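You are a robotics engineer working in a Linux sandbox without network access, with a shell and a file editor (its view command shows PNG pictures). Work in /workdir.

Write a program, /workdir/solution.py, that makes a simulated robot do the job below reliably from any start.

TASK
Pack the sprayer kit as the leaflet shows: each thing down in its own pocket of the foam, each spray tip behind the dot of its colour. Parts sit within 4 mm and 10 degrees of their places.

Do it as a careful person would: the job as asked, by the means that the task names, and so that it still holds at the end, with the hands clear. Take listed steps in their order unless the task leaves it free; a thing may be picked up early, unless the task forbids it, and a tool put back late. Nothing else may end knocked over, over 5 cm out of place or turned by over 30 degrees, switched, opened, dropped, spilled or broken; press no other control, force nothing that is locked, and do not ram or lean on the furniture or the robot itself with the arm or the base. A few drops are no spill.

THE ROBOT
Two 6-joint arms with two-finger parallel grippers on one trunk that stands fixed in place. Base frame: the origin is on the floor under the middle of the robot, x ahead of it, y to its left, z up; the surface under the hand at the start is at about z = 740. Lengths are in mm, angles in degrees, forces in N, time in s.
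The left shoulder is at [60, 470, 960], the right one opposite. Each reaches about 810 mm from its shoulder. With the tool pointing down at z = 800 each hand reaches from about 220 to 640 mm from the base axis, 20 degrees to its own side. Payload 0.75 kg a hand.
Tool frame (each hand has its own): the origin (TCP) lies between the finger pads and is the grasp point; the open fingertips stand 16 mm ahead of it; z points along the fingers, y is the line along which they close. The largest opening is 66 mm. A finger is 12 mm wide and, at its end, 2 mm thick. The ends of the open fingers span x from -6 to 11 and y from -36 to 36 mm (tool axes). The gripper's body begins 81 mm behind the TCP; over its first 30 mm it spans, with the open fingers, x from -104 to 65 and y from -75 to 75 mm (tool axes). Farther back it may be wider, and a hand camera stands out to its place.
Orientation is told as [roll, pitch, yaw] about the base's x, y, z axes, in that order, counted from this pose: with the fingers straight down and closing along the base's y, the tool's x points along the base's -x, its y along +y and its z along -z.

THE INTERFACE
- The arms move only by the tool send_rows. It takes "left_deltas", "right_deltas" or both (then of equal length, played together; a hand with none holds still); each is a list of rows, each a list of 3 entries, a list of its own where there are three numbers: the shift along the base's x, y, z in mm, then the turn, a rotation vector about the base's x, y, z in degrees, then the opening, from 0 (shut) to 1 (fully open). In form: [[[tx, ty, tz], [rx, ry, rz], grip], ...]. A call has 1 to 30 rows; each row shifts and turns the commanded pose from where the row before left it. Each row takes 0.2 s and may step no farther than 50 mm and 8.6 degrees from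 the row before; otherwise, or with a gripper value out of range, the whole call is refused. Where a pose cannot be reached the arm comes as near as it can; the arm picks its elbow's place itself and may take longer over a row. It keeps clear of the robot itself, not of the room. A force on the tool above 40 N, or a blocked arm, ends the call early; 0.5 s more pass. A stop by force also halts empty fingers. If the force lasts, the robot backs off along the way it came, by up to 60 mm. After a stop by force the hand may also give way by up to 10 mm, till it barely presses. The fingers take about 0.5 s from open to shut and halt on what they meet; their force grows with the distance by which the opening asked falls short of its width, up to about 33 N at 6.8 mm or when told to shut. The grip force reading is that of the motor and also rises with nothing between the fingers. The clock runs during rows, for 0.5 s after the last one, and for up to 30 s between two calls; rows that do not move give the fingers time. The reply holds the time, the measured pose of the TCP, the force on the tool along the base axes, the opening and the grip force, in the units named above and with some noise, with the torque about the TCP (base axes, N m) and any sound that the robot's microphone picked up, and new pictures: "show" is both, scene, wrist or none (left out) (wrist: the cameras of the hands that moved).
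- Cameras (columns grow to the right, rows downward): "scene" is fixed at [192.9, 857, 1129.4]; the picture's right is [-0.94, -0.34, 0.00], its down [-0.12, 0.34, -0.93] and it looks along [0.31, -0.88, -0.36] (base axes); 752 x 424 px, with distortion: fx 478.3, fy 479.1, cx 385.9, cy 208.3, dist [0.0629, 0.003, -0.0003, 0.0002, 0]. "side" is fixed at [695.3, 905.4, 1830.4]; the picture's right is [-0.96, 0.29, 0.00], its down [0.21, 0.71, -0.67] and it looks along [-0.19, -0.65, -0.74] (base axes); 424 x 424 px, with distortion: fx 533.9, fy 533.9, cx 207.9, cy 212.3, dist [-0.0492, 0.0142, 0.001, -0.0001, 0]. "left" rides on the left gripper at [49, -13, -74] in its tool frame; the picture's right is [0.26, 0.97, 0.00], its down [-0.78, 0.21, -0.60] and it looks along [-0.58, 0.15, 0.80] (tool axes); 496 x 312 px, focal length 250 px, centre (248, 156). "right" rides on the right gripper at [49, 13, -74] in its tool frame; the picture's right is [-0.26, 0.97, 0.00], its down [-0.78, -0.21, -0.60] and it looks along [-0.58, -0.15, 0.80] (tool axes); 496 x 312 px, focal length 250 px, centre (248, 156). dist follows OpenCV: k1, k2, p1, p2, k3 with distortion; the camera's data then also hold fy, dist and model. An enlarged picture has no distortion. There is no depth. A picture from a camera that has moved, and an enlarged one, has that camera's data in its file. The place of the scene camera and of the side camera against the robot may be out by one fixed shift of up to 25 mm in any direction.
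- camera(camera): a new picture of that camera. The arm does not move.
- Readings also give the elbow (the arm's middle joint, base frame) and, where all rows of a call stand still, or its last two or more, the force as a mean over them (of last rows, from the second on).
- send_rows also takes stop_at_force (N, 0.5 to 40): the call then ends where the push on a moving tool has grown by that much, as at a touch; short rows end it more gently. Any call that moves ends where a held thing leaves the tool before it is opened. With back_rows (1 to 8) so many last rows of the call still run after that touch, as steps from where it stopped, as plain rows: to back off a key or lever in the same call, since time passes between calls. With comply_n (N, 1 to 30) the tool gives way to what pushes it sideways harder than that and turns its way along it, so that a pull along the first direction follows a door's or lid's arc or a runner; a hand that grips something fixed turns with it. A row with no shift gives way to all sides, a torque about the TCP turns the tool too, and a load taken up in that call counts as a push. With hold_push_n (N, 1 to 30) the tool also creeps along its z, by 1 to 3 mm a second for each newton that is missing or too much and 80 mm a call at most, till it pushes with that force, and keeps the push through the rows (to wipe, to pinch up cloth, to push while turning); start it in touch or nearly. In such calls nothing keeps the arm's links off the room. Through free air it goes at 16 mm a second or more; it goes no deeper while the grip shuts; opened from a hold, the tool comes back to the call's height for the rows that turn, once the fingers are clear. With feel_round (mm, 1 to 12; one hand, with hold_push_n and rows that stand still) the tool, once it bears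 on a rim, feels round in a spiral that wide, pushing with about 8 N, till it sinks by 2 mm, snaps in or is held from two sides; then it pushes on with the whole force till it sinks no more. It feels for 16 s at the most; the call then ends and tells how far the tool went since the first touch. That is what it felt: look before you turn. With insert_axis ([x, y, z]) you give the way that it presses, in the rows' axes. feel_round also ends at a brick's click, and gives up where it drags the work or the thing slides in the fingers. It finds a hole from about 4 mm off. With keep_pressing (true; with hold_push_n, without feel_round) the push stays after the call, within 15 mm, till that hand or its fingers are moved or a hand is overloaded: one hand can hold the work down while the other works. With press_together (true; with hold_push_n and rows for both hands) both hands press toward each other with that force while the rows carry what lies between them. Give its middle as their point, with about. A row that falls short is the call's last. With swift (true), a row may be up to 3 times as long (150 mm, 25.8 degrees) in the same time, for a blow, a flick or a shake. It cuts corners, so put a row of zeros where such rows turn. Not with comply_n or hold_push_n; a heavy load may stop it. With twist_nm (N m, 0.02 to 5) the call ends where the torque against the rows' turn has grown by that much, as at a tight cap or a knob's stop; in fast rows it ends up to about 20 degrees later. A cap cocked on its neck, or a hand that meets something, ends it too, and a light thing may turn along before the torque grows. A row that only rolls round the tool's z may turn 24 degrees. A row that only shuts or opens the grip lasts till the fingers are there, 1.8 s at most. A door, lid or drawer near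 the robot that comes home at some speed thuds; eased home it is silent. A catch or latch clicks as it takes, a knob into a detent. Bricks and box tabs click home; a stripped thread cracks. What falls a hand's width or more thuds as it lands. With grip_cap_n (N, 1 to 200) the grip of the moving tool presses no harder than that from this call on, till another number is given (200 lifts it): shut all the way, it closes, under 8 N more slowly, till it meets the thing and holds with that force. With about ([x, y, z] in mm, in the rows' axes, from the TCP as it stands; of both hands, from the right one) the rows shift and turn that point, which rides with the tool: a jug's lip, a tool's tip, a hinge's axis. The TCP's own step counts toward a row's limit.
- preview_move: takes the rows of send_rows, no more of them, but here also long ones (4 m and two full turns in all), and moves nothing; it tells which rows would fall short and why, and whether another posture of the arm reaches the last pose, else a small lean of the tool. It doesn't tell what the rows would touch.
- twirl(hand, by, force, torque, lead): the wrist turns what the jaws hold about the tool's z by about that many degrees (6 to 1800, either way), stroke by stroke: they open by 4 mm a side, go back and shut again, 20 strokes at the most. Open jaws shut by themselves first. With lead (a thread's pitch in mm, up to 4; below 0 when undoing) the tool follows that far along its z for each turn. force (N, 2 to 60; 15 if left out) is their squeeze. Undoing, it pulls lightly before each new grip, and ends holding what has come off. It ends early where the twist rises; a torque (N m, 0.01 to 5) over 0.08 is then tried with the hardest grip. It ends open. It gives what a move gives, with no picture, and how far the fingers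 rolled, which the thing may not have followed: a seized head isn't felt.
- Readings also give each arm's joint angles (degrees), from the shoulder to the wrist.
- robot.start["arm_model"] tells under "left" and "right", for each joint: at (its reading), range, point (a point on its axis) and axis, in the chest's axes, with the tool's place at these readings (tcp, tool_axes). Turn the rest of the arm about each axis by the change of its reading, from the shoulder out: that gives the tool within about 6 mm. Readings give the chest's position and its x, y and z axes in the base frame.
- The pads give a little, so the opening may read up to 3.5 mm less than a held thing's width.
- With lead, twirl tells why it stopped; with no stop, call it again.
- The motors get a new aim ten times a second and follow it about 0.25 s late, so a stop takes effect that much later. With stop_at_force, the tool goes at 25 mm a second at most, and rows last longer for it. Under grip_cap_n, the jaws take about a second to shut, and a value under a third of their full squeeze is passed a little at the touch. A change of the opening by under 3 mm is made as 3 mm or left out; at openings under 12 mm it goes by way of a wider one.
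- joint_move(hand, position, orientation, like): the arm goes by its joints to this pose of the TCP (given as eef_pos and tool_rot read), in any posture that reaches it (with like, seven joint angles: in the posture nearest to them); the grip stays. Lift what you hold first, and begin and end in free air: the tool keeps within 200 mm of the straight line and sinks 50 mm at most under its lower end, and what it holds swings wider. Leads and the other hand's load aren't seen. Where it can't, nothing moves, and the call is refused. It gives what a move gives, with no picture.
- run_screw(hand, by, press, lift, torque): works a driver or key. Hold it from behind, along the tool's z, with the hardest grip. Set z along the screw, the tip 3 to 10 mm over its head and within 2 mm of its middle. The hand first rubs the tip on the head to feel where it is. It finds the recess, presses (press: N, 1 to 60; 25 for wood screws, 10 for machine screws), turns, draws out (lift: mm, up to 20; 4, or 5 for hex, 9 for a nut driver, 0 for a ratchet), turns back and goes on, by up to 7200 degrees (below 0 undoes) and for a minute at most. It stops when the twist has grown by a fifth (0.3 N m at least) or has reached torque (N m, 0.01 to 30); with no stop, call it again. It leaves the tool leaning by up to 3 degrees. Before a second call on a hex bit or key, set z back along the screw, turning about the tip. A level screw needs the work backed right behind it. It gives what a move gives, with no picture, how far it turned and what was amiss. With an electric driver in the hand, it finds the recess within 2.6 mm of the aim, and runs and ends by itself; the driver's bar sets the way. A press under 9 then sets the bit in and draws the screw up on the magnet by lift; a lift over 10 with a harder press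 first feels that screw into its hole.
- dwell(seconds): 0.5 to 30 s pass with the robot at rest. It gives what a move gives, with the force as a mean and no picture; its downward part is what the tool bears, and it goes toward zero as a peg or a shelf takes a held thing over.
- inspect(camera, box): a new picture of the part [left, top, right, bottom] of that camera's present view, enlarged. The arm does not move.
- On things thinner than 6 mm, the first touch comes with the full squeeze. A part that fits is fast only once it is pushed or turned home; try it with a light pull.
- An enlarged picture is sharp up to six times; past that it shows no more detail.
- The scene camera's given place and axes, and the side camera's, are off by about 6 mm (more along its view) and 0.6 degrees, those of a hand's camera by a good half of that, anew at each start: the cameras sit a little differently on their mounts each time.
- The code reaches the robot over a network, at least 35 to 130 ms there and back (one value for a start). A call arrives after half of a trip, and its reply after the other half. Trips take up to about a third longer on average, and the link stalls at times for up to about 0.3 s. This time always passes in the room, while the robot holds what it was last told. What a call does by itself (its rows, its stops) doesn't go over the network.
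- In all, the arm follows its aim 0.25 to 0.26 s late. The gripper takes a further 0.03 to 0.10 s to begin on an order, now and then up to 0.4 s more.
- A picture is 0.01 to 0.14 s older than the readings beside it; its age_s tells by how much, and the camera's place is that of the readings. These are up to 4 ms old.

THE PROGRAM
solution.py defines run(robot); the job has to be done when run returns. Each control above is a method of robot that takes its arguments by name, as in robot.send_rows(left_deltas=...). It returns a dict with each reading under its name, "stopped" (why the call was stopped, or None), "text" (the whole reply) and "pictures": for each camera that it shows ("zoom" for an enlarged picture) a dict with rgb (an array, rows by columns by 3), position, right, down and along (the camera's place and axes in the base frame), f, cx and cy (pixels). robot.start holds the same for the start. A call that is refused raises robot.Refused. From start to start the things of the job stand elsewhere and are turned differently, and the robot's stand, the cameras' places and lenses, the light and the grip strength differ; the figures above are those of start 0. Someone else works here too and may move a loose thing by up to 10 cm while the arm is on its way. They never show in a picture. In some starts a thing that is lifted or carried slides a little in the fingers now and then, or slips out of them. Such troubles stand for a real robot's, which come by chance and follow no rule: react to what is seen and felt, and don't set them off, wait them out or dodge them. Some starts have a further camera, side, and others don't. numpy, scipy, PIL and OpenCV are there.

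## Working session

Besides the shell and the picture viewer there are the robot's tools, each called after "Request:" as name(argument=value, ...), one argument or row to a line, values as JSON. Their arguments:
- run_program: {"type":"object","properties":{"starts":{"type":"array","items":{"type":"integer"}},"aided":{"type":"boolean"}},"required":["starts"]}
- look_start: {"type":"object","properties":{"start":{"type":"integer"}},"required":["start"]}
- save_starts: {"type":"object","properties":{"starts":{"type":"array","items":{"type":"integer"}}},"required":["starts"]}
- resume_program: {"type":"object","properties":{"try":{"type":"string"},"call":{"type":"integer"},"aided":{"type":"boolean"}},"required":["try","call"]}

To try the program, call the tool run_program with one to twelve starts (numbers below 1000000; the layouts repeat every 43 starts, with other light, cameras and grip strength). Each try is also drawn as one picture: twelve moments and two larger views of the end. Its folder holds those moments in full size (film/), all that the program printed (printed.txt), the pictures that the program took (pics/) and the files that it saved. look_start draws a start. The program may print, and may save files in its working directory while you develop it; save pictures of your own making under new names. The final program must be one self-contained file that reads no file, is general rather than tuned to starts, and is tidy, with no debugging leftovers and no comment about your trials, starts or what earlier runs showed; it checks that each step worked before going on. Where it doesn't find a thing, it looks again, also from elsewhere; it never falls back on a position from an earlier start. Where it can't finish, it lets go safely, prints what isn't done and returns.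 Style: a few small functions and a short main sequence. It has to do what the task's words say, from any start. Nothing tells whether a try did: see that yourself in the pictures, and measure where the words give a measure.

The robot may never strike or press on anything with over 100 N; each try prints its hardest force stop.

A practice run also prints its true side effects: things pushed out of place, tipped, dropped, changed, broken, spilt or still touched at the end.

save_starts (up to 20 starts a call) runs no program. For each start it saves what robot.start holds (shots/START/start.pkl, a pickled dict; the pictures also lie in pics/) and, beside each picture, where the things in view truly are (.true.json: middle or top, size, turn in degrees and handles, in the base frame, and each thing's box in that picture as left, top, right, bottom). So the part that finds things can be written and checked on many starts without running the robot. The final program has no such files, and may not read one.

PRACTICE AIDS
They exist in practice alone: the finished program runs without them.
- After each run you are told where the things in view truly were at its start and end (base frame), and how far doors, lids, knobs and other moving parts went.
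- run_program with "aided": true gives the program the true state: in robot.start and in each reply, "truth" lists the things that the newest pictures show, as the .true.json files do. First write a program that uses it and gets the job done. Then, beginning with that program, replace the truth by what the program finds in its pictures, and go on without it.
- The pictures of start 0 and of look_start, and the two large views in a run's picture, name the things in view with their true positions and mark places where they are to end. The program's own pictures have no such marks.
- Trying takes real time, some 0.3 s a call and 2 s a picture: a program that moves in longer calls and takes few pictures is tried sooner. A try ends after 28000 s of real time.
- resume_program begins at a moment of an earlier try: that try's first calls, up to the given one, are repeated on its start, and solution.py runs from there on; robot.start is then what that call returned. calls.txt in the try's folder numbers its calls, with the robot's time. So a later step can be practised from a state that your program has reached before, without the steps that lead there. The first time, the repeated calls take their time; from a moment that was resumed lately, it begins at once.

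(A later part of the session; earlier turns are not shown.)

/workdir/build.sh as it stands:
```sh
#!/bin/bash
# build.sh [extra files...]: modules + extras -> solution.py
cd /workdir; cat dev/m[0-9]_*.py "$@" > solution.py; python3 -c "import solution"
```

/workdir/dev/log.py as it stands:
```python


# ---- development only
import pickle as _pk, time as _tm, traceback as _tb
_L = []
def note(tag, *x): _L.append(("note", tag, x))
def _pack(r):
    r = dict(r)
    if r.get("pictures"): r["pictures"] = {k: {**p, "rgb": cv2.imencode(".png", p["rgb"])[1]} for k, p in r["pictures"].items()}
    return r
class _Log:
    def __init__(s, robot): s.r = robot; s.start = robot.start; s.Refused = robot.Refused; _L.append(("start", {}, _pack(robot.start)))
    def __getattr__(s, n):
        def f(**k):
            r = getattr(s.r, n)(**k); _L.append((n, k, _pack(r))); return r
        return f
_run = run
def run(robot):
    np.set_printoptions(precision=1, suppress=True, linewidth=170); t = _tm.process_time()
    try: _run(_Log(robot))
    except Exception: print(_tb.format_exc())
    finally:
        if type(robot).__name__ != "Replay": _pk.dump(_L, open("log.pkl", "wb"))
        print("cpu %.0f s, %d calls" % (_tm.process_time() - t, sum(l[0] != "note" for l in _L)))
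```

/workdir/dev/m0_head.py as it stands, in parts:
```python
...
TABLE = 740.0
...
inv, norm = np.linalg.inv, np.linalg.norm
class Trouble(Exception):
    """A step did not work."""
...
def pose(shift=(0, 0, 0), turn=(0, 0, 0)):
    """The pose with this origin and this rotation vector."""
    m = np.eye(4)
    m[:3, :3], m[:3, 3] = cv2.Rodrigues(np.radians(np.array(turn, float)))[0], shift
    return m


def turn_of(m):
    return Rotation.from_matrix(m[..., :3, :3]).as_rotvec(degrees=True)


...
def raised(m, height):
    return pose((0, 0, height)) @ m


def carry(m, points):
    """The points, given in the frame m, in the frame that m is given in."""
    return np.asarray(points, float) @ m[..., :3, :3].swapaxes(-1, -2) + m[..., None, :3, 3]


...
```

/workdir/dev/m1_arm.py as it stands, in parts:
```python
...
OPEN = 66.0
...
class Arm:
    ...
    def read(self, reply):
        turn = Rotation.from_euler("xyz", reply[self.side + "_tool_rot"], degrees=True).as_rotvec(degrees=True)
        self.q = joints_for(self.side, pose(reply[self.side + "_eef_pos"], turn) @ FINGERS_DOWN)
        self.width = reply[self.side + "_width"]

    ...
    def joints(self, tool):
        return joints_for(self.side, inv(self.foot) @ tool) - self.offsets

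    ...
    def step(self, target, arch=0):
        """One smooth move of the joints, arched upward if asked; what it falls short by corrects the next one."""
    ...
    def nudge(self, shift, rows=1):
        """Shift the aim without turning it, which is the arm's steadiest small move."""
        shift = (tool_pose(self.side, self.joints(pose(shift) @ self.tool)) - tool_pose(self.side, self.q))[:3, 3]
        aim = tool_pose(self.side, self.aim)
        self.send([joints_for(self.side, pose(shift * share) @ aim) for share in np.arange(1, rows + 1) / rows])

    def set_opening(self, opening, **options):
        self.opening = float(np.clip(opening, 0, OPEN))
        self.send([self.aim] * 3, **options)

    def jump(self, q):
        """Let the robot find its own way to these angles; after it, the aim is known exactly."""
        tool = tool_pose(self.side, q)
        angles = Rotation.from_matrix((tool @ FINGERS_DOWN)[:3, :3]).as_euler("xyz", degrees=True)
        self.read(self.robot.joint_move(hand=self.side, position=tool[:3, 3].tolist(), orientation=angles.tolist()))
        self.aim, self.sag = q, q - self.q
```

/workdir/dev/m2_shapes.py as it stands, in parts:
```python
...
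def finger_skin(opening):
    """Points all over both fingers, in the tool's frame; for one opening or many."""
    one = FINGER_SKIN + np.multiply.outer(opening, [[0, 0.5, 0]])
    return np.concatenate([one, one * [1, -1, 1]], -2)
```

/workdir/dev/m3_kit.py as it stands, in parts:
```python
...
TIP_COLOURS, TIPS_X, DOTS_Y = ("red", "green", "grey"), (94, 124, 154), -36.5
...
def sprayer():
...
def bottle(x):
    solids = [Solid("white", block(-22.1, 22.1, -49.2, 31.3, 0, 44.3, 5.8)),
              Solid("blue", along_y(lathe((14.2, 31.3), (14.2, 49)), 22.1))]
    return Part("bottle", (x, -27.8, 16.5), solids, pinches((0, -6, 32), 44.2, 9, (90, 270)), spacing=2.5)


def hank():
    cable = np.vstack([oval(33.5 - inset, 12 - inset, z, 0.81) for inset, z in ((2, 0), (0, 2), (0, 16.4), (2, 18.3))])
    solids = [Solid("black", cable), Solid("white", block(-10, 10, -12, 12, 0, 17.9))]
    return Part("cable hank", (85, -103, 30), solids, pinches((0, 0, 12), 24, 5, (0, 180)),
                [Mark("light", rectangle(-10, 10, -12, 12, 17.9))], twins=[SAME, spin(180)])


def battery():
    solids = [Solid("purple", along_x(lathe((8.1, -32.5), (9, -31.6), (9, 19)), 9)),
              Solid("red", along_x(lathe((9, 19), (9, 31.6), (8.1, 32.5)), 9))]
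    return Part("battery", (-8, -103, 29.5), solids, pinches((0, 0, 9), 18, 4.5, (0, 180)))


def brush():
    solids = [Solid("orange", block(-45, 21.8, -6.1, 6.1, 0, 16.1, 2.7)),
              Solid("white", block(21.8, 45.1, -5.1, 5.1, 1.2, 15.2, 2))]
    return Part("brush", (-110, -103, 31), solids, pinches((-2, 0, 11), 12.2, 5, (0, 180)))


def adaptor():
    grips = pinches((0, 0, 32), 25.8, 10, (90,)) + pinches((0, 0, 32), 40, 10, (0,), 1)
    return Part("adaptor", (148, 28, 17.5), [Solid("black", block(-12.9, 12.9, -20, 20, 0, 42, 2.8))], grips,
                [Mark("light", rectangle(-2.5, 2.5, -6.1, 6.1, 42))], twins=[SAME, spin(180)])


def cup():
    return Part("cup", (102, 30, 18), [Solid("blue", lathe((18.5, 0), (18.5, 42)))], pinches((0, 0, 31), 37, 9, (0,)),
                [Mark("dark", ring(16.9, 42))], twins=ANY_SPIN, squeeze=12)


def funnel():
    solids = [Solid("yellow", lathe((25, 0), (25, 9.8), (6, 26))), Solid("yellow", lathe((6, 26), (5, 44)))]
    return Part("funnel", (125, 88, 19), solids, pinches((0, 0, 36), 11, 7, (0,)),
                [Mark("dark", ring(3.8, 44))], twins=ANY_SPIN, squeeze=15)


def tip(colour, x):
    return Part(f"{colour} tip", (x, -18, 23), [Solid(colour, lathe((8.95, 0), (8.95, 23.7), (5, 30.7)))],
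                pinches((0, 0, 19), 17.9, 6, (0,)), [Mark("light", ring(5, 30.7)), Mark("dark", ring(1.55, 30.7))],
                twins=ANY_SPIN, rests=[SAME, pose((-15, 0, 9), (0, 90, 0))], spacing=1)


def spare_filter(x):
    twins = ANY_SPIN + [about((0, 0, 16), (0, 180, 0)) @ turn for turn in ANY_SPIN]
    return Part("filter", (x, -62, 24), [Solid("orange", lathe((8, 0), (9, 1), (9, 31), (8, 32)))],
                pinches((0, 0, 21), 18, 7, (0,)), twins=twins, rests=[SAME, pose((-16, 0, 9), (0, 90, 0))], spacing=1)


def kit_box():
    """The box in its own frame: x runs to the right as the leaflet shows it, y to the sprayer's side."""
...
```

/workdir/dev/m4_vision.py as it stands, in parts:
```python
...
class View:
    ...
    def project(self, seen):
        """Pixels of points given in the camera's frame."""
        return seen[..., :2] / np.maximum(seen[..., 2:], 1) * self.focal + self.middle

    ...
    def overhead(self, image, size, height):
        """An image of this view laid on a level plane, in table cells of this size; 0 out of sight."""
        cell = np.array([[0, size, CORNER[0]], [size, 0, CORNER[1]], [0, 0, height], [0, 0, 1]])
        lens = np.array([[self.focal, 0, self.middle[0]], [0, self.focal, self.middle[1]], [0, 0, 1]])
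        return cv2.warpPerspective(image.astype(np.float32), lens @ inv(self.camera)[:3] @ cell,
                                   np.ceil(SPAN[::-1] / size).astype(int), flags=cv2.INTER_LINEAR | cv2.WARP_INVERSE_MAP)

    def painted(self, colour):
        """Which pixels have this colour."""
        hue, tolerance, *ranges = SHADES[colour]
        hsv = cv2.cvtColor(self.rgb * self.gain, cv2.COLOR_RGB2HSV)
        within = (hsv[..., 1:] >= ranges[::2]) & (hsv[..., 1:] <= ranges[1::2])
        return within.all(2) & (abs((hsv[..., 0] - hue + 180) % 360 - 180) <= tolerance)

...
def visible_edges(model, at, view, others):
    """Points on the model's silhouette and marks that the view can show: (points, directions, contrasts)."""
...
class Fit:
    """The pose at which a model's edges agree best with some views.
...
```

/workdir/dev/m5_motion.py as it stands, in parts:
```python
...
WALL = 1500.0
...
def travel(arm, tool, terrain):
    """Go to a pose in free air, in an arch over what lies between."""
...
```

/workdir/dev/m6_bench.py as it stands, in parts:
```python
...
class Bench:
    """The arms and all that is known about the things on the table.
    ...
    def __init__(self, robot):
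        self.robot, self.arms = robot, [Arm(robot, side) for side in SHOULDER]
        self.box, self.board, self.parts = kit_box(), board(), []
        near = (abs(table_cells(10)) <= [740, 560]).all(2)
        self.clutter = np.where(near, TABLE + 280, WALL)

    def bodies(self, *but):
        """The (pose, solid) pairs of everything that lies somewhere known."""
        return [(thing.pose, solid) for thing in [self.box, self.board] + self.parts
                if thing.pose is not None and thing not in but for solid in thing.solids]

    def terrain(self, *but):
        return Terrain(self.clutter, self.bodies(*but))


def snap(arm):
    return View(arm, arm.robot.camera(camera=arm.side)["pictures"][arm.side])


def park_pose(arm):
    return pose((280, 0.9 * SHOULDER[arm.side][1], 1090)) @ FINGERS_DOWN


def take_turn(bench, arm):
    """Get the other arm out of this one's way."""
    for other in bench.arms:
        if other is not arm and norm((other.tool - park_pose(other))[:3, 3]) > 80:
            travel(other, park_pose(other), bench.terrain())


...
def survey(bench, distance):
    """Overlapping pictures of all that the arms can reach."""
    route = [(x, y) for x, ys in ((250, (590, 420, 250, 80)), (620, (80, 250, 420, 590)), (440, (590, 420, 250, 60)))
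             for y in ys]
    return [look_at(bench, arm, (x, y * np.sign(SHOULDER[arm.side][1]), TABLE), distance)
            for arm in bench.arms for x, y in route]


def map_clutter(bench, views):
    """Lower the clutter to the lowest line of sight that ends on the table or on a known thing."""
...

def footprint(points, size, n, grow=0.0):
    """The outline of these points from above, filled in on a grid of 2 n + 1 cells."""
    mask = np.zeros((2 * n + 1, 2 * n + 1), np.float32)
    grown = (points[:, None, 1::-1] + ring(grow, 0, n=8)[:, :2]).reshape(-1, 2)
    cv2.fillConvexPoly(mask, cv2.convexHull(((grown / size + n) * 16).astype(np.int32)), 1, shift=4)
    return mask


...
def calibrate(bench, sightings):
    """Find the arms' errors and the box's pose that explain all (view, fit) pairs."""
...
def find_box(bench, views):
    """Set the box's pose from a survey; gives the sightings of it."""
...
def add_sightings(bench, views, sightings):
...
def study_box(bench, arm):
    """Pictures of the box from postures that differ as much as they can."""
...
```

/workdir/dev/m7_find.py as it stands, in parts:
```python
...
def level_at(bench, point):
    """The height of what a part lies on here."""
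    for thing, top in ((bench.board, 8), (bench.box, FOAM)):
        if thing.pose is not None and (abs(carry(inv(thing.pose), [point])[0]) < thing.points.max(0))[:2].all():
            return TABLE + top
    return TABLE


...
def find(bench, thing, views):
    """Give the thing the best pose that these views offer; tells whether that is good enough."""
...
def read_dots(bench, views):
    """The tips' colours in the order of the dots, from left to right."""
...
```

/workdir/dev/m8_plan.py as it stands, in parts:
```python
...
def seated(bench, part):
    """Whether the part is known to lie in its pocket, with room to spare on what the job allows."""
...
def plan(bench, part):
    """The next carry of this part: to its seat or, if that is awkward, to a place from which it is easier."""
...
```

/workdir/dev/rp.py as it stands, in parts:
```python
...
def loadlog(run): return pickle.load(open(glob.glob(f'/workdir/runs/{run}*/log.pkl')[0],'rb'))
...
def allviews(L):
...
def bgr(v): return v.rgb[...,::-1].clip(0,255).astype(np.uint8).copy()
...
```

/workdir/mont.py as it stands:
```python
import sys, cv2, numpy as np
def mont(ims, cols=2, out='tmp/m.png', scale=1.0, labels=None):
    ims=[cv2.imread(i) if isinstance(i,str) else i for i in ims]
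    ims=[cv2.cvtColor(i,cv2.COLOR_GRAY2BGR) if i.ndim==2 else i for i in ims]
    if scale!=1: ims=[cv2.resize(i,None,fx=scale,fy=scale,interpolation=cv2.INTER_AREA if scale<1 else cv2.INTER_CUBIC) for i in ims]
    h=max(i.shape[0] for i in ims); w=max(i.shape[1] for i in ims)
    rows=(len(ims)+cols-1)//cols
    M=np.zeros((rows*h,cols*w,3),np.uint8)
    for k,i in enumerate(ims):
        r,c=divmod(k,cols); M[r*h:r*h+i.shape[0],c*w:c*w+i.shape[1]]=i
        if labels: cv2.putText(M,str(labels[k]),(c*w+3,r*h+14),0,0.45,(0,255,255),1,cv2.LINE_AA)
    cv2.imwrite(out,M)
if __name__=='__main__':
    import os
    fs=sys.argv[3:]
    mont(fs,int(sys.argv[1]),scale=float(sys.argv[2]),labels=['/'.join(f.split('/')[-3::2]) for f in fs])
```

View /workdir/tmp/m.png

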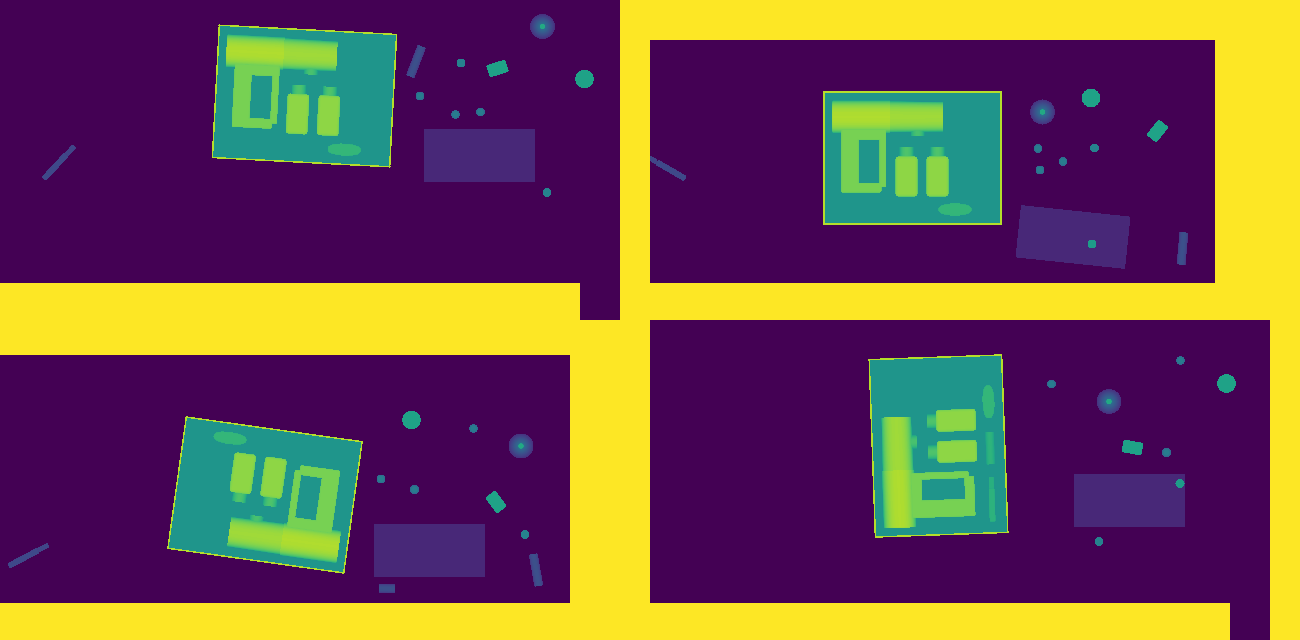

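```bash
cd /workdir && python3 - <<'E'
p='/workdir/dev/m6_bench.py'; s=open(p).read()
s=s.replace('''        self.clutter = np.where(near, TABLE + 280, WALL)
''','''        self.clutter, self.bare = np.where(near, TABLE + 280, WALL), np.zeros_like(near)
        self.dice = np.random.default_rng(0)
''')
s=s.replace('''def footprint(''','''def map_table(bench, views):
    """Mark the cells that lie safely on the table's top."""
    green = sum(view.overhead(view.painted("table"), 10, TABLE) for view in views) > 1.8
    _, labels, sizes, _ = cv2.connectedComponentsWithStats(cv2.erode(green.astype(np.uint8), np.ones((3, 3))))
    large = np.isin(labels, np.nonzero(sizes[:, cv2.CC_STAT_AREA] > 40)[0]) & (labels > 0)
    outline = cv2.convexHull(cv2.findNonZero(large.astype(np.uint8)))
    bench.bare = cv2.fillConvexPoly(np.zeros(green.shape, np.uint8), outline, 1) > 0


def footprint(''')
open(p,'w').write(s)
E
cat > dev/m9_work.py <<'E'


# ---------------------------------------------------------------- picking and putting

def reach(arm, tool):
    """Go to a nearby pose, and again if the arm comes to rest off it."""
    for _ in range(3):
        arm.step(arm.joints(tool))
        if norm((arm.tool - tool)[:3, 3]) < 1.5 and norm(turn_of(inv(arm.tool) @ tool)) < 0.6:
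            return


def look_closely(bench, arm, part):
    """Correct the part's pose from where the hand is."""
    view = snap(arm)
    fit = Fit(part, part.pose, [view], (8, 8, 3, 1, 1, 8), (8, 5, 3, 2, 1), bench.bodies(part))
    say("  close", part.name, "q %.2f n %d" % (fit.quality, fit.count), fit.change)
    note("close", part.name, part.pose, fit.pose)
    if fit.quality < 0.5:
        part.pose, part.last_place = None, part.place
        raise Trouble(f"the {part.name} is not where it was")
    part.pose = fit.pose


def pick(bench, part, way):
    arm, grip = way.arm, way.grip
    take_turn(bench, arm)
    part.pose, arm.opening = way.start, OPEN
    travel(arm, raised(part.pose @ grip.tool, LIFT), bench.terrain())
    look_closely(bench, arm, part)
    reach(arm, raised(part.pose @ grip.tool, 45))
    look_closely(bench, arm, part)
    arm.opening = min(grip.width + GRASP_ROOM, OPEN)
    reach(arm, raised(part.pose @ grip.tool, 20))
    reach(arm, part.pose @ grip.tool)
    arm.set_opening(0, grip_cap_n=part.squeeze)
    say("  grip", arm.width, grip.width, (inv(part.pose @ grip.tool) @ arm.tool)[:3, 3])
    if not -4 < arm.width - grip.width < 2:
        raise Trouble(f"the fingers did not close properly on the {part.name}")
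    arm.load, part.held, part.pose = part, inv(arm.tool) @ part.pose, None
    arm.step(arm.joints(raised(arm.tool, LIFT)))


def look_at_load(bench, arm):
    """Correct the pose of the part in the hand, and that of the box under it as this arm now has it."""
    view, part = snap(arm), arm.load
    fit = Fit(part, view.tool @ part.held, [view], (4, 1.5, 4, 1.5, 6, 1.5), (5, 3, 2, 1, 1), axes=view.tool,
              pivot=view.tool[:3, 3])
    say("  held q %.2f n %d" % (fit.quality, fit.count), fit.change)
    others = bench.bodies(bench.box) + [(fit.pose, solid) for solid in part.solids]
    box = Fit(bench.box, bench.box.pose, [view], (3, 3, 3, 0.4, 0.4, 0.7), (6, 4, 2, 1), others, pivot=view.tool[:3, 3])
    say("  box  q %.2f n %d" % (box.quality, box.count), box.change)
    note("held", part.name, fit.pose, box.pose)
    if fit.quality > 0.4:
        part.held = inv(view.tool) @ fit.pose
    return box.pose if box.quality > 0.5 else bench.box.pose


def lower(arm, tool, floor):
    """Creep down to this height, keeping over the tool pose; tells how far short it ends."""
    lag = 0.0
    for _ in range(40):
        before = arm.tool[:3, 3]
        error = np.append((tool[:3, 3] - before)[:2], floor - before[2])
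        if error[2] > -0.8 or lag > 9:
            break
        down = max(error[2] - 0.5, -2.5)
        arm.nudge([*(0.7 * error[:2]), down])
        lag += arm.tool[2, 3] - before[2] - down
        say("     ", (tool - arm.tool)[:3, 3], "lag %.1f" % lag, turn_of(tool @ inv(arm.tool)))
    return arm.tool[2, 3] - floor


def put(bench, part, way):
    arm, goal = way.arm, inv(bench.box.pose) @ way.goal
    level = level_at(bench, way.goal[:3, 3])
    depth = max(level - carry(way.goal, part.points)[:, 2].min(), 0)
    travel(arm, raised(way.goal @ inv(part.held), LIFT), bench.terrain())
    for height in (20, 8):
        box = look_at_load(bench, arm)
        reach(arm, raised(box @ goal @ inv(part.held), depth + height))
    box = look_at_load(bench, arm)
    tool = box @ goal @ inv(part.held)
    fingertips = carry(tool, finger_skin(arm.width))[:, 2].min()
    short = lower(arm, tool, tool[2, 3] + max(level + (box - bench.box.pose)[2, 3] + 0.5 - fingertips, 0))
    say("  short %.1f" % short)
    note("down", part.name); snap(arm)
    arm.set_opening(way.grip.width + RELEASE_ROOM)
    arm.load, part.pose = None, way.goal
    arm.step(arm.joints(raised(arm.tool, 40)))
    arm.opening = OPEN
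    arm.step(arm.joints(raised(arm.tool, LIFT - 40)))
    view = snap(arm)
    box = Fit(bench.box, bench.box.pose, [view], (3, 3, 3, 0.4, 0.4, 0.7), (6, 4, 2, 1), bench.bodies(bench.box),
              pivot=view.tool[:3, 3])
    fit = Fit(part, box.pose @ goal, [view], (3, 3, 6, 6, 6, 3), (8, 5, 3, 2, 1), bench.bodies(part))
    say("  after q %.2f n %d" % (fit.quality, fit.count), fit.change)
    note("after", part.name, fit.pose, box.pose)
E
cat > dev/x2.py <<'E'


def say(*a):
    print(*a)


def run(robot):
    bench = Bench(robot)
    for arm in bench.arms:
        arm.jump(arm.joints(park_pose(arm)))
    note("survey")
    views = survey(bench, 420)
    sightings = find_box(bench, views)
    map_clutter(bench, views)
    note("study")
    for arm in bench.arms[::-1]:
        add_sightings(bench, study_box(bench, arm), sightings)
    r = calibrate(bench, sightings)
    print(len(sightings), "rms", r.std().round(2), "box", bench.box.pose[:2, 3], turn_of(bench.box.pose)[2])
    note("cal", [(a.offsets, a.lens, a.foot) for a in bench.arms], bench.box.pose)
    tips = [tip(*pair) for pair in zip(read_dots(bench, [view for view, _ in sightings]), TIPS_X)]
    bench.parts = [sprayer(), bottle(-12), bottle(50), hank(), battery(), brush(), adaptor(), cup(), funnel(), *tips[::-1],
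                   spare_filter(105), spare_filter(145)]
    for thing in [bench.board] + sorted(bench.parts, key=lambda part: -part.radius):
        if not find(bench, thing, views):
            print("not found", thing.name)
    map_clutter(bench, views)
    map_table(bench, views)
    note("found", [t.pose for t in [bench.board] + bench.parts], bench.clutter, bench.bare)
    for part in bench.parts:
        for _ in range(3):
            if part.pose is None or seated(bench, part):
                break
            way, total = plan(bench, part)
            print(part.name, way.arm.side, "cost %.0f total %.0f pitch %.0f" % (way.cost, total, np.degrees(np.arccos(-way.grip.tool[2, 2]))))
            if way.cost >= HOPELESS:
                break
            pick(bench, part, way)
            put(bench, part, way)
    for arm in bench.arms:
        travel(arm, park_pose(arm), bench.terrain())
E
./build.sh dev/x2.py dev/log.py && echo built
```

```text
built
```

Request:
run_program(
  starts=[7],
  aided=true,
)

```text
start 7: the program ran to its end; ended at 890 s after 563 calls; force stops 0; side effects: none; picture: runs/021_start7/film.png
truly, at the start (base frame, mm): kit box middle [482.0, 4.0, 772.0], turned -94.0 degrees; cordless sprayer middle [569.0, 343.0, 764.0], turned -97.0 degrees; refill bottle middle [477.0, 276.0, 762.0], turned -95.0 degrees; refill bottle middle [357.0, 251.0, 762.0], turned 91.0 degrees; cleaning brush middle [479.0, 510.0, 748.0], turned -30.0 degrees; spare battery middle [417.0, -482.0, 749.0], turned 28.0 degrees; banded cable hank middle [411.0, 374.0, 749.0], turned -110.0 degrees; small funnel middle [583.0, -245.0, 762.0], turned -88.0 degrees; dosing cup middle [586.0, -466.0, 761.0], turned 71.0 degrees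; charging adaptor middle [669.0, -246.0, 761.0], turned -154.0 degrees; spray tip middle [473.0, -257.0, 755.0], turned -105.0 degrees; spray tip middle [533.0, -341.0, 755.0], turned -85.0 degrees; spray tip middle [526.0, -262.0, 755.0], turned 12.0 degrees; spare filter middle [466.0, -346.0, 756.0], turned -46.0 degrees; spare filter middle [605.0, -405.0, 756.0], turned 46.0 degrees; kitting board middle [378.0, -310.0, 746.0], turned -90.0 degrees
truly, at the end (base frame, mm): kit box middle [483.0, 1.0, 772.0], turned -94.0 degrees; cordless sprayer middle [511.0, 48.0, 777.0], turned -94.0 degrees; refill bottle middle [457.0, 16.0, 777.0], turned -94.0 degrees; refill bottle middle [453.0, -47.0, 777.0], turned -94.0 degrees; cleaning brush middle [388.0, 119.0, 778.0], turned -95.0 degrees; spare battery middle [381.0, 16.0, 777.0], turned -94.0 degrees; banded cable hank middle [375.0, -76.0, 778.0], turned 85.0 degrees; small funnel middle [563.0, -130.0, 780.0], turned -23.0 degrees; dosing cup middle [505.0, -103.0, 778.0], turned 116.0 degrees; charging adaptor middle [500.0, -150.0, 778.0], turned -95.0 degrees; spray tip middle [459.0, -91.0, 780.0], turned 18.0 degrees; spray tip middle [456.0, -122.0, 780.0], turned -120.0 degrees; spray tip middle [454.0, -151.0, 780.0], turned -92.0 degrees; spare filter middle [411.0, -138.0, 780.0], turned -135.0 degrees; spare filter middle [414.0, -98.0, 780.0], turned -122.0 degrees; kitting board middle [378.0, -310.0, 746.0], turned -90.0 degrees
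.4] lag 0.9 [-0.7  1.3 -0.4]
      [  0.4  -0.5 -20.7] lag 1.7 [-0.7  1.3 -0.4]
      [  0.2  -0.7 -17.7] lag 1.2 [-0.6  1.3 -0.4]
      [ -0.3  -1.3 -16.6] lag 2.6 [-0.8  1.4 -0.4]
      [ -0.4  -1.2 -16.5] lag 5.0 [-0.8  1.5 -0.4]
      [ -0.4  -1.2 -16.4] lag 7.3 [-0.9  1.5 -0.4]
      [ -0.5  -1.7 -16.2] lag 9.6 [-1.1  1.6 -0.4]
  short 13.8
  after q 0.90 n 88 [-0.3 -0.4  6.7 -1.1  1.1 -0.5]
filter right cost 0 total 0 pitch 0
  close filter q 1.00 n 116 [ 0.8 -0.1 -0.2 -0.5 -0.4 -1.6]
  close filter q 0.96 n 111 [-0.6 -0.9  2.3  0.6 -0.2  3.4]
  grip 16.4 18 [-0.2 -1.5  0.8]
  held q 0.97 n 34 [ 1.7 -1.4 -2.7  2.1 -8.4  0.4]
  box  q 0.81 n 144 [-0.3 -2.3 -0.5 -0.3 -0.1 -0.1]
  held q 0.97 n 33 [ 1.   0.3 -1.8  0.1 -0.8  0.1]
  box  q 0.74 n 80 [ 0.5 -4.1 -1.5  0.2  0.4 -0.1]
  held q 0.97 n 35 [ 2.3  0.2 -2.9  0.  -2.7 -0.1]
  box  q 0.73 n 77 [ 0.1 -3.2 -1.1  0.1  0.1 -0.1]
      [ -1.1  -0.8 -24.8] lag 1.8 [ 2.7 -0.5  0.1]
      [ -2.1  -1.8 -24.8] lag 4.2 [ 2.4 -0.2 -0.1]
      [ -1.9  -1.3 -23. ] lag 4.9 [ 2.1 -0.  -0.2]
      [ -1.8  -1.3 -22.9] lag 7.4 [ 1.9  0.2 -0. ]
      [  0.8   0.1 -18.1] lag 5.0 [ 1.9  0.1 -0. ]
      [  0.9  -0.2 -16.2] lag 5.6 [1.8 0.1 0. ]
      [  0.8  -0.5 -13.8] lag 5.7 [1.8 0.1 0. ]
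      [  0.6  -0.8 -11.7] lag 6.1 [ 1.7  0.1 -0.1]
      [  0.4  -0.8 -11.3] lag 7.2 [ 1.7  0.2 -0.2]
  short 0.6
  after q 1.00 n 70 [ 0.5  0.7  2.5 -2.1  1.9 -0.1]
filter right cost 0 total 0 pitch 0
  close filter q 1.00 n 116 [ 0.7 -0.6  1.2  0.2 -1.2 -1. ]
  close filter q 0.98 n 114 [ 0.  -0.1  0.6 -0.1 -1.  -0.1]
  grip 16.2 18 [-0.6 -0.6 -0.3]
  held q 1.00 n 42 [ 3.  -0.1 -3.1  2.3 -7.5  0.3]
  box  q 0.89 n 148 [ 0.1 -2.5 -0.1 -0.2 -0.1 -0.1]
  held q 0.97 n 39 [ 1.8  0.2 -2.  -0.  -2.4  0.2]
  box  q 0.77 n 75 [-0.4 -2.7 -0.7 -0.1 -0.2 -0.1]
  held q 1.00 n 39 [ 0.2  0.2 -1.1  0.2  0.6  0.1]
  box  q 0.61 n 53 [-0.2 -3.1 -0.9  0.1 -0.2 -0.2]
      [ -0.3  -0.2 -21.8] lag -0.3 [-0.6  0.  -0.1]
      [ -0.4  -0.2 -20.4] lag 0.8 [-0.6  0.  -0.1]
      [ -0.5  -0.2 -20.1] lag 3.0 [-0.7  0.1 -0.2]
      [ -0.6  -0.1 -20. ] lag 5.4 [-0.8  0.2 -0.1]
      [  0.3   0.5 -12. ] lag -0.0 [-0.7  0.1 -0.1]
      [  0.2   0.4 -11.1] lag 1.6 [-0.7  0.1  0. ]
      [  0.3   0.3 -10.6] lag 3.5 [-0.8  0.2  0.1]
      [  0.2   0.2 -10.5] lag 5.8 [-0.8  0.2  0.1]
      [ -0.1   0.1 -10. ] lag 7.6 [-0.8  0.2  0.1]
      [-0.2 -0.2 -9.9] lag 9.4 [-0.9  0.3 -0. ]
  short 1.2
  after q 1.00 n 81 [ 0.7 -0.5  3.2 -7.6  0.3  0.2]
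cpu 55 s, 564 calls
```

View /workdir/runs/021_start7/film.png

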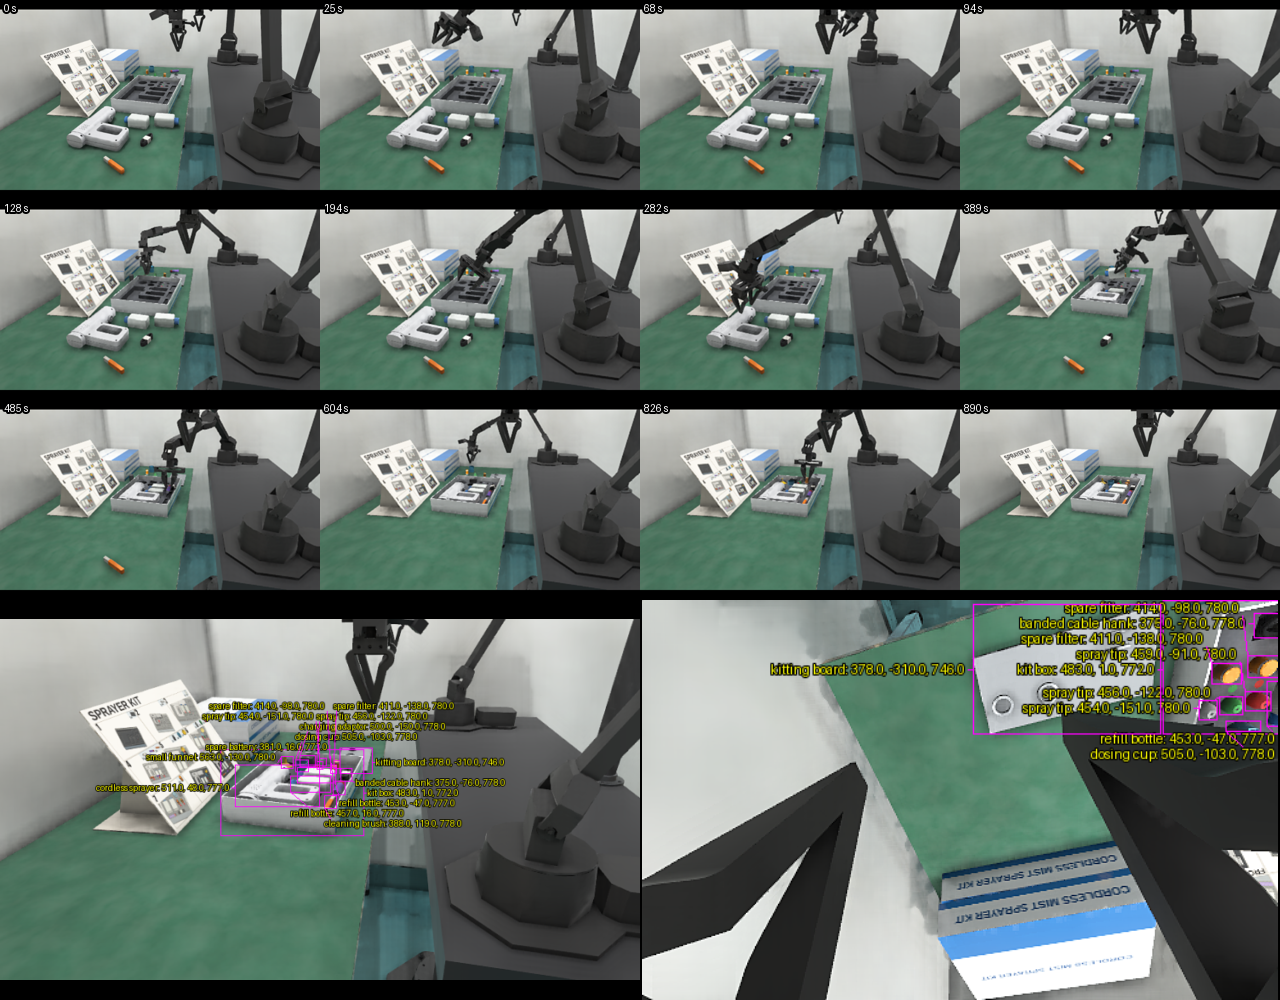

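```bash
cd /workdir && grep -v "^      \[" runs/021_start7/printed.txt | head -130
```

```text
24 rms 1.01 box [484.8   7.5] -93.89751643296017
sprayer left cost 2 total 2 pitch 15
  close sprayer q 0.68 n 150 [-0.   0.7  1.8 -0.2 -0.8 -0.4]
  close sprayer q 0.62 n 124 [ 0.3 -0.  -0.1  0.1  0.  -0.1]
  grip 14.6 14.3 [ 0.  -0.1  0.4]
  held q 0.61 n 66 [-0.2  1.4 -1.6  0.7  2.9 -0.8]
  box  q 0.86 n 136 [ 0.7  0.1 -0.2 -0.1  0.2 -0.1]
  held q 0.61 n 67 [ 0.4 -0.1 -0.2  0.1 -0.1  0.1]
  box  q 1.00 n 85 [ 0.  -0.1  0.3  0.1  0.   0.1]
  held q 0.62 n 68 [ 0.  -0.   0.1  0.1 -0.   0.1]
  box  q 1.00 n 85 [-0.1 -0.4  0.4  0.1 -0.   0.1]
  short -0.0
  after q 0.95 n 120 [ 1.9 -0.3  0.2 -0.3 -0.8 -0.3]
bottle left cost 1 total 1 pitch 15
  close bottle q 1.00 n 82 [-0.6 -0.1  1.8  0.3  1.4  0.3]
  close bottle q 0.99 n 94 [-0.   0.2 -0.3  0.  -0.3 -0.1]
  grip 42.8 44.2 [-0.4  0.8 -0.9]
  held q 0.67 n 65 [-0.8  2.1  0.2 -0.3 -0.7  0.5]
  box  q 0.84 n 179 [-0.1 -0.1  0.   0.1 -0.1 -0. ]
  held q 0.54 n 51 [-2.1  0.3 -2.8  1.4  4.6  0.2]
  box  q 0.84 n 126 [-0.5 -0.2  1.7  0.6  0.2  0.1]
  held q 0.81 n 78 [ 1.8 -0.2  3.  -0.9 -4.6 -0.2]
  box  q 0.79 n 81 [-0.  -0.3  0.2  0.1 -0.2 -0. ]
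  short 15.8
  after q 1.00 n 79 [-0.3  0.9  0.6  0.1  2.5  0.4]
bottle left cost 4 total 4 pitch 35
  close bottle q 1.00 n 125 [-0.1 -0.   0.9  0.5 -1.6 -0.1]
  close bottle q 1.00 n 126 [-0.   0.2 -0.2  0.5 -0.1 -0. ]
  grip 42.8 44.2 [0.7 0.9 1.3]
  held q 0.96 n 88 [0.5 2.3 0.1 0.5 0.  0.4]
  box  q 0.90 n 233 [ 0.7 -0.7 -0.3 -0.1  0.1 -0.1]
  held q 0.97 n 89 [-0.   0.  -0.1  0.2  0.2  0.1]
  box  q 0.90 n 214 [ 0.3 -1.2 -0.6  0.1 -0.1  0. ]
  held q 0.98 n 90 [-0.   0.  -0.   0.   0.   0.1]
  box  q 0.95 n 191 [ 0.2 -1.  -1.1 -0.3 -0.1  0.1]
  short 3.5
  after q 1.00 n 112 [ 0.3 -0.  -0.5 -0.7  2.2 -0. ]
cable hank left cost 3 total 3 pitch 25
  close cable hank q 0.89 n 148 [-0.2 -0.   3.1  0.2 -0.  -0.6]
  close cable hank q 0.84 n 142 [-0.3  0.2 -0.7  0.5  0.6 -0.4]
  grip 22.8 24 [ 1.  -0.8 -0.2]
  held q 0.68 n 89 [-2.9  0.4  0.  -1.2  2.3 -1.6]
  box  q 0.94 n 206 [ 1.2 -1.  -0.2 -0.   0.   0.1]
  held q 0.50 n 54 [ 3.  -1.8 -3.8  3.2  1.   0.2]
  box  q 0.99 n 132 [ 1.9 -1.3  0.  -0.1  0.3  0.1]
  held q 0.45 n 47 [ 0.1 -1.4 -1.2 -0.2  2.3  2.3]
  box  q 0.98 n 120 [ 2.  -1.3 -0.3 -0.   0.2  0.1]
  short 7.5
  after q 0.63 n 112 [ 1.5 -2.2 19.2 -5.7 14.7  1.1]
battery right cost 0 total 0 pitch 10
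  close battery q 1.00 n 120 [ 0.3 -0.4  2.4 -0.1  0.3  0.2]
  close battery q 1.00 n 120 [ 0.5  0.4 -0.6 -0.7  1.2  0. ]
  grip 16.5 18 [0.2 0.7 0.8]
  held q 0.99 n 73 [-0.5  0.3 -0.2 -0.3  1.2  0.8]
  box  q 0.82 n 132 [ 1.9  2.1  0.2 -0.5  0.2  0.3]
  held q 1.00 n 73 [ 0.3 -0.2 -0.8 -0.  -0.3  0.4]
  box  q 0.92 n 67 [ 1.4  0.2 -1.4 -0.1  0.4  0.3]
  held q 1.00 n 72 [-0.3 -0.   0.1  0.   1.1  0.3]
  box  q 0.84 n 57 [ 2.2  0.2 -0.2 -0.8  0.5  0.5]
  short 0.8
  after q 1.00 n 38 [ 0.  -0.2  0.5  2.3 -0.8 -0.6]
brush left cost 0 total 0 pitch 0
  close brush q 0.95 n 146 [ 0.1 -0.3  1.6 -0.7  0.3 -0.1]
  close brush q 0.95 n 145 [ 0.3 -0.1 -0.2 -0.2 -0.  -0. ]
  grip 10.8 12.2 [-0.5  0.1 -0.2]
  held q 1.00 n 64 [-1.1  1.6  0.2  0.1  2.1  0.1]
  box  q 0.96 n 124 [ 2.1 -1.5  1.3  0.2  0.2  0.1]
  held q 1.00 n 64 [ 0.2  0.1 -0.4  0.5 -0.4 -0.1]
  box  q 1.00 n 48 [ 1.9 -1.7  0.1  0.1 -0.   0.1]
  held q 1.00 n 64 [ 0.   0.2  0.3  0.2 -0.4 -0. ]
  box  q 1.00 n 38 [ 1.7 -2.1 -0.4  0.1 -0.   0.1]
  short -0.1
  after q 1.00 n 104 [-0.4  2.5  1.1 -3.5 -3.6 -0.4]
adaptor right cost 37 total 37 pitch 35
  close adaptor q 0.67 n 47 [ 2.6  0.9 -1.5  0.1  0.   2.2]
  close adaptor q 0.98 n 106 [-0.8  0.2  0.6 -0.4  1.7 -1.3]
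  grip 38.9 40 [-0.3 -0.6 -1.3]
  held q 0.96 n 107 [-0.5 -1.4 -2.6 -0.4 -0.9 -0.3]
  box  q 0.69 n 178 [ 1.6 -2.2  0.5  0.2 -0.1  0.1]
  held q 0.65 n 73 [ 0.   0.  -0.  -0.2  0.  -0.1]
  box  q 0.79 n 203 [ 2.  -1.1 -0.1  0.1 -0.2  0. ]
  held q 0.65 n 73 [-0.2  0.1  0.2  0.7  0.4  0.4]
  box  q 0.74 n 163 [ 1.9 -1.   0.1  0.1 -0.2 -0. ]
  short 0.8
  after q 0.79 n 42 [ 0.6  0.3 -0.3 -7.4 -1.  -1.5]
cup right cost 0 total 0 pitch 10
  close cup q 0.95 n 177 [-0.8 -0.8  2.1  0.  -0.2 -1.5]
  close cup q 1.00 n 204 [ 0.5 -0.3 -0.4 -0.3 -0.6 -0.3]
  grip 35.3 37 [-0.1  0.   0.6]
  held q 0.96 n 138 [-0.5 -0.8 -0.1 -0.1 -0.1  0.3]
  box  q 0.87 n 161 [ 1.7 -1.7 -0.6  0.3 -0.4  0.2]
  held q 0.91 n 131 [-0.  -0.1  0.2 -0.   0.2  0.5]
  box  q 0.72 n 124 [ 2.2 -1.5 -0.4  0.3 -0.4  0.2]
  held q 0.93 n 135 [ 0.  -0.  -0.  -0.1  0.   0.4]
  box  q 0.67 n 114 [ 2.5 -1.5 -0.6  0.1 -0.3  0.1]
  short 0.6
  after q 1.00 n 145 [-0.  -0.3  0.5 -1.  -0.9  0. ]
funnel right cost 1 total 1 pitch 15
  close funnel q 1.00 n 79 [-0.9  0.4  3.2  0.1  0.1 -0.5]
  close funnel q 0.99 n 104 [ 0.4 -0.1 -0.9 -0.2 -0.3  1.9]
  grip 10.2 11 [ 0.9 -0.9  1.9]
  held q 1.00 n 90 [-0.1 -0.9  0.1  0.2 -0.7 -0.7]
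  box  q 0.82 n 94 [ 2.7 -1.6  0.   0.3 -0.   0.2]
  held q 1.00 n 89 [ 0.  -0.3 -0.2 -0.3  0.1  0.6]
  box  q 0.88 n 92 [ 2.8 -1.2 -0.3  0.2 -0.1  0.2]
  held q 0.98 n 87 [-0.   0.   0.   0.   0.2  0.1]
  box  q 0.89 n 90 [ 2.5 -1.1 -0.4  0.2 -0.3  0.2]
  short 1.5
  after q 0.91 n 20 [ 0.4  2.1 -2.5  1.3  5.6  0.5]
grey tip right cost 0 total 0 pitch 0
  close grey tip q 0.89 n 129 [-0.3 -0.6  3.3  0.4 -0.9  0.1]
  close grey tip q 0.88 n 127 [-0.5 -0.4  0.5 -0.4  0.   0.3]
  grip 16.5 17.9 [ 0.5 -0.6  0.8]
  held q 0.61 n 55 [-1.7 -1.3  2.6  0.1  0.4 -0.1]
  box  q 0.88 n 201 [ 1.8 -1.2 -0.5 -0.1 -0.1  0.1]
  held q 0.59 n 48 [  6.    1.6 -10.6   0.   -3.7  -0. ]
  box  q 0.84 n 110 [ 1.8 -1.6 -0.2 -0.2 -0.1  0.2]
  held q 0.88 n 80 [-4.4 -1.3  8.9  0.3  1.4 -0.1]
  box  q 0.82 n 79 [-0.5 -3.  -0.6 -0.  -0.1 -0.2]
  short 12.3
  after q 1.00 n 98 [ 0.9  0.2  5.  -0.   0.6 -0.3]
green tip right cost 0 total 0 pitch 0
  close green tip q 0.91 n 132 [-0.1 -0.4  2.3 -0.3 -0.3  0.6]
  close green tip q 0.90 n 130 [ 0.1  0.  -0.4 -0.6 -0.6 -3.1]
  grip 16.5 17.9 [ 1.  -0.   1.1]
  held q 0.77 n 68 [-1.6 -0.9  1.9 -0.1  1.2  0. ]
  box  q 0.77 n 173 [-0.2 -2.3 -0.4 -0.2 -0.  -0.2]
  held q 0.76 n 66 [ 0.6  0.1 -1.   0.2  0.9  0.1]
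  box  q 0.79 n 106 [-0.  -3.3 -0.5 -0.2 -0.1 -0.1]
  held q 0.83 n 76 [ 1.7  0.3 -2.7 -0.   7.6  0.1]
```

```bash
cd /workdir && cat >> dev/rp.py <<'E'
def allparts(): return {p.name:p for p in [sprayer(),bottle(-12),hank(),battery(),brush(),adaptor(),cup(),funnel(),tip('grey',154),tip('green',124),tip('red',94),spare_filter(105)]}
def tagged(L,V,tag):
    "(view, note payload) for notes that follow their picture"
    out=[]
    for i,l in enumerate(L):
        if l[0]=='note' and l[1]==tag: out.append(([v for v in V if v.i<i][-1],l[2]))
    return out
def crop(im,v,at,part,half=70,size=300):
    c=v.project(carry(inv(v.camera)@at,[part.middle]))[0]; k=size/2/half
    return cv2.warpAffine(im,np.array([[k,0,size/2-k*c[0]],[0,k,size/2-k*c[1]]]),(size,size),flags=cv2.INTER_CUBIC),lambda q:(q-c)*k+size/2
def show(v,part,at,half=70,size=300,box=None,text='',others=()):
    im,f=crop(cv2.convertScaleAbs(bgr(v),alpha=1.3),v,at,part,half,size)
    for m,a,col,o in [(part,at,(255,0,255),others)]+([(kit_box(),box,(0,255,255),[(at,s) for s in part.solids])] if box is not None else []):
        pts=visible_edges(m,a,v,o)[0]
        for q in f(v.project(carry(inv(v.camera)@a,pts))): cv2.circle(im,tuple((q*16).astype(int)),14,col,-1,cv2.LINE_AA,4)
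    cv2.putText(im,text,(3,12),0,0.4,(0,255,0)); return im
def sheet(ims,n,fn='/workdir/tmp/m.png'):
    ims=list(ims); ims+=[0*ims[0]]*(-len(ims)%n); cv2.imwrite(fn,np.vstack([np.hstack(ims[i:i+n]) for i in range(0,len(ims),n)]))
E
cat > tmp/h1.py <<'E'
exec(open('/workdir/dev/rp.py').read())
L=loadlog('021'); b,V=allviews(L); P=allparts(); H=tagged(L,V,'held'); ims=[]
for i in (0,2,4,5,10,11,19,20,28,29,31,32,36,38,41):
    v,(n,at,bx)=H[i]; ims.append(show(v,P[n],at,half=150 if n in('sprayer','bottle','cable hank') else 75,box=bx,text=f'{i} {n}'))
sheet(ims,5)
E
python3 tmp/h1.py && echo ok
```

```text
ok
```

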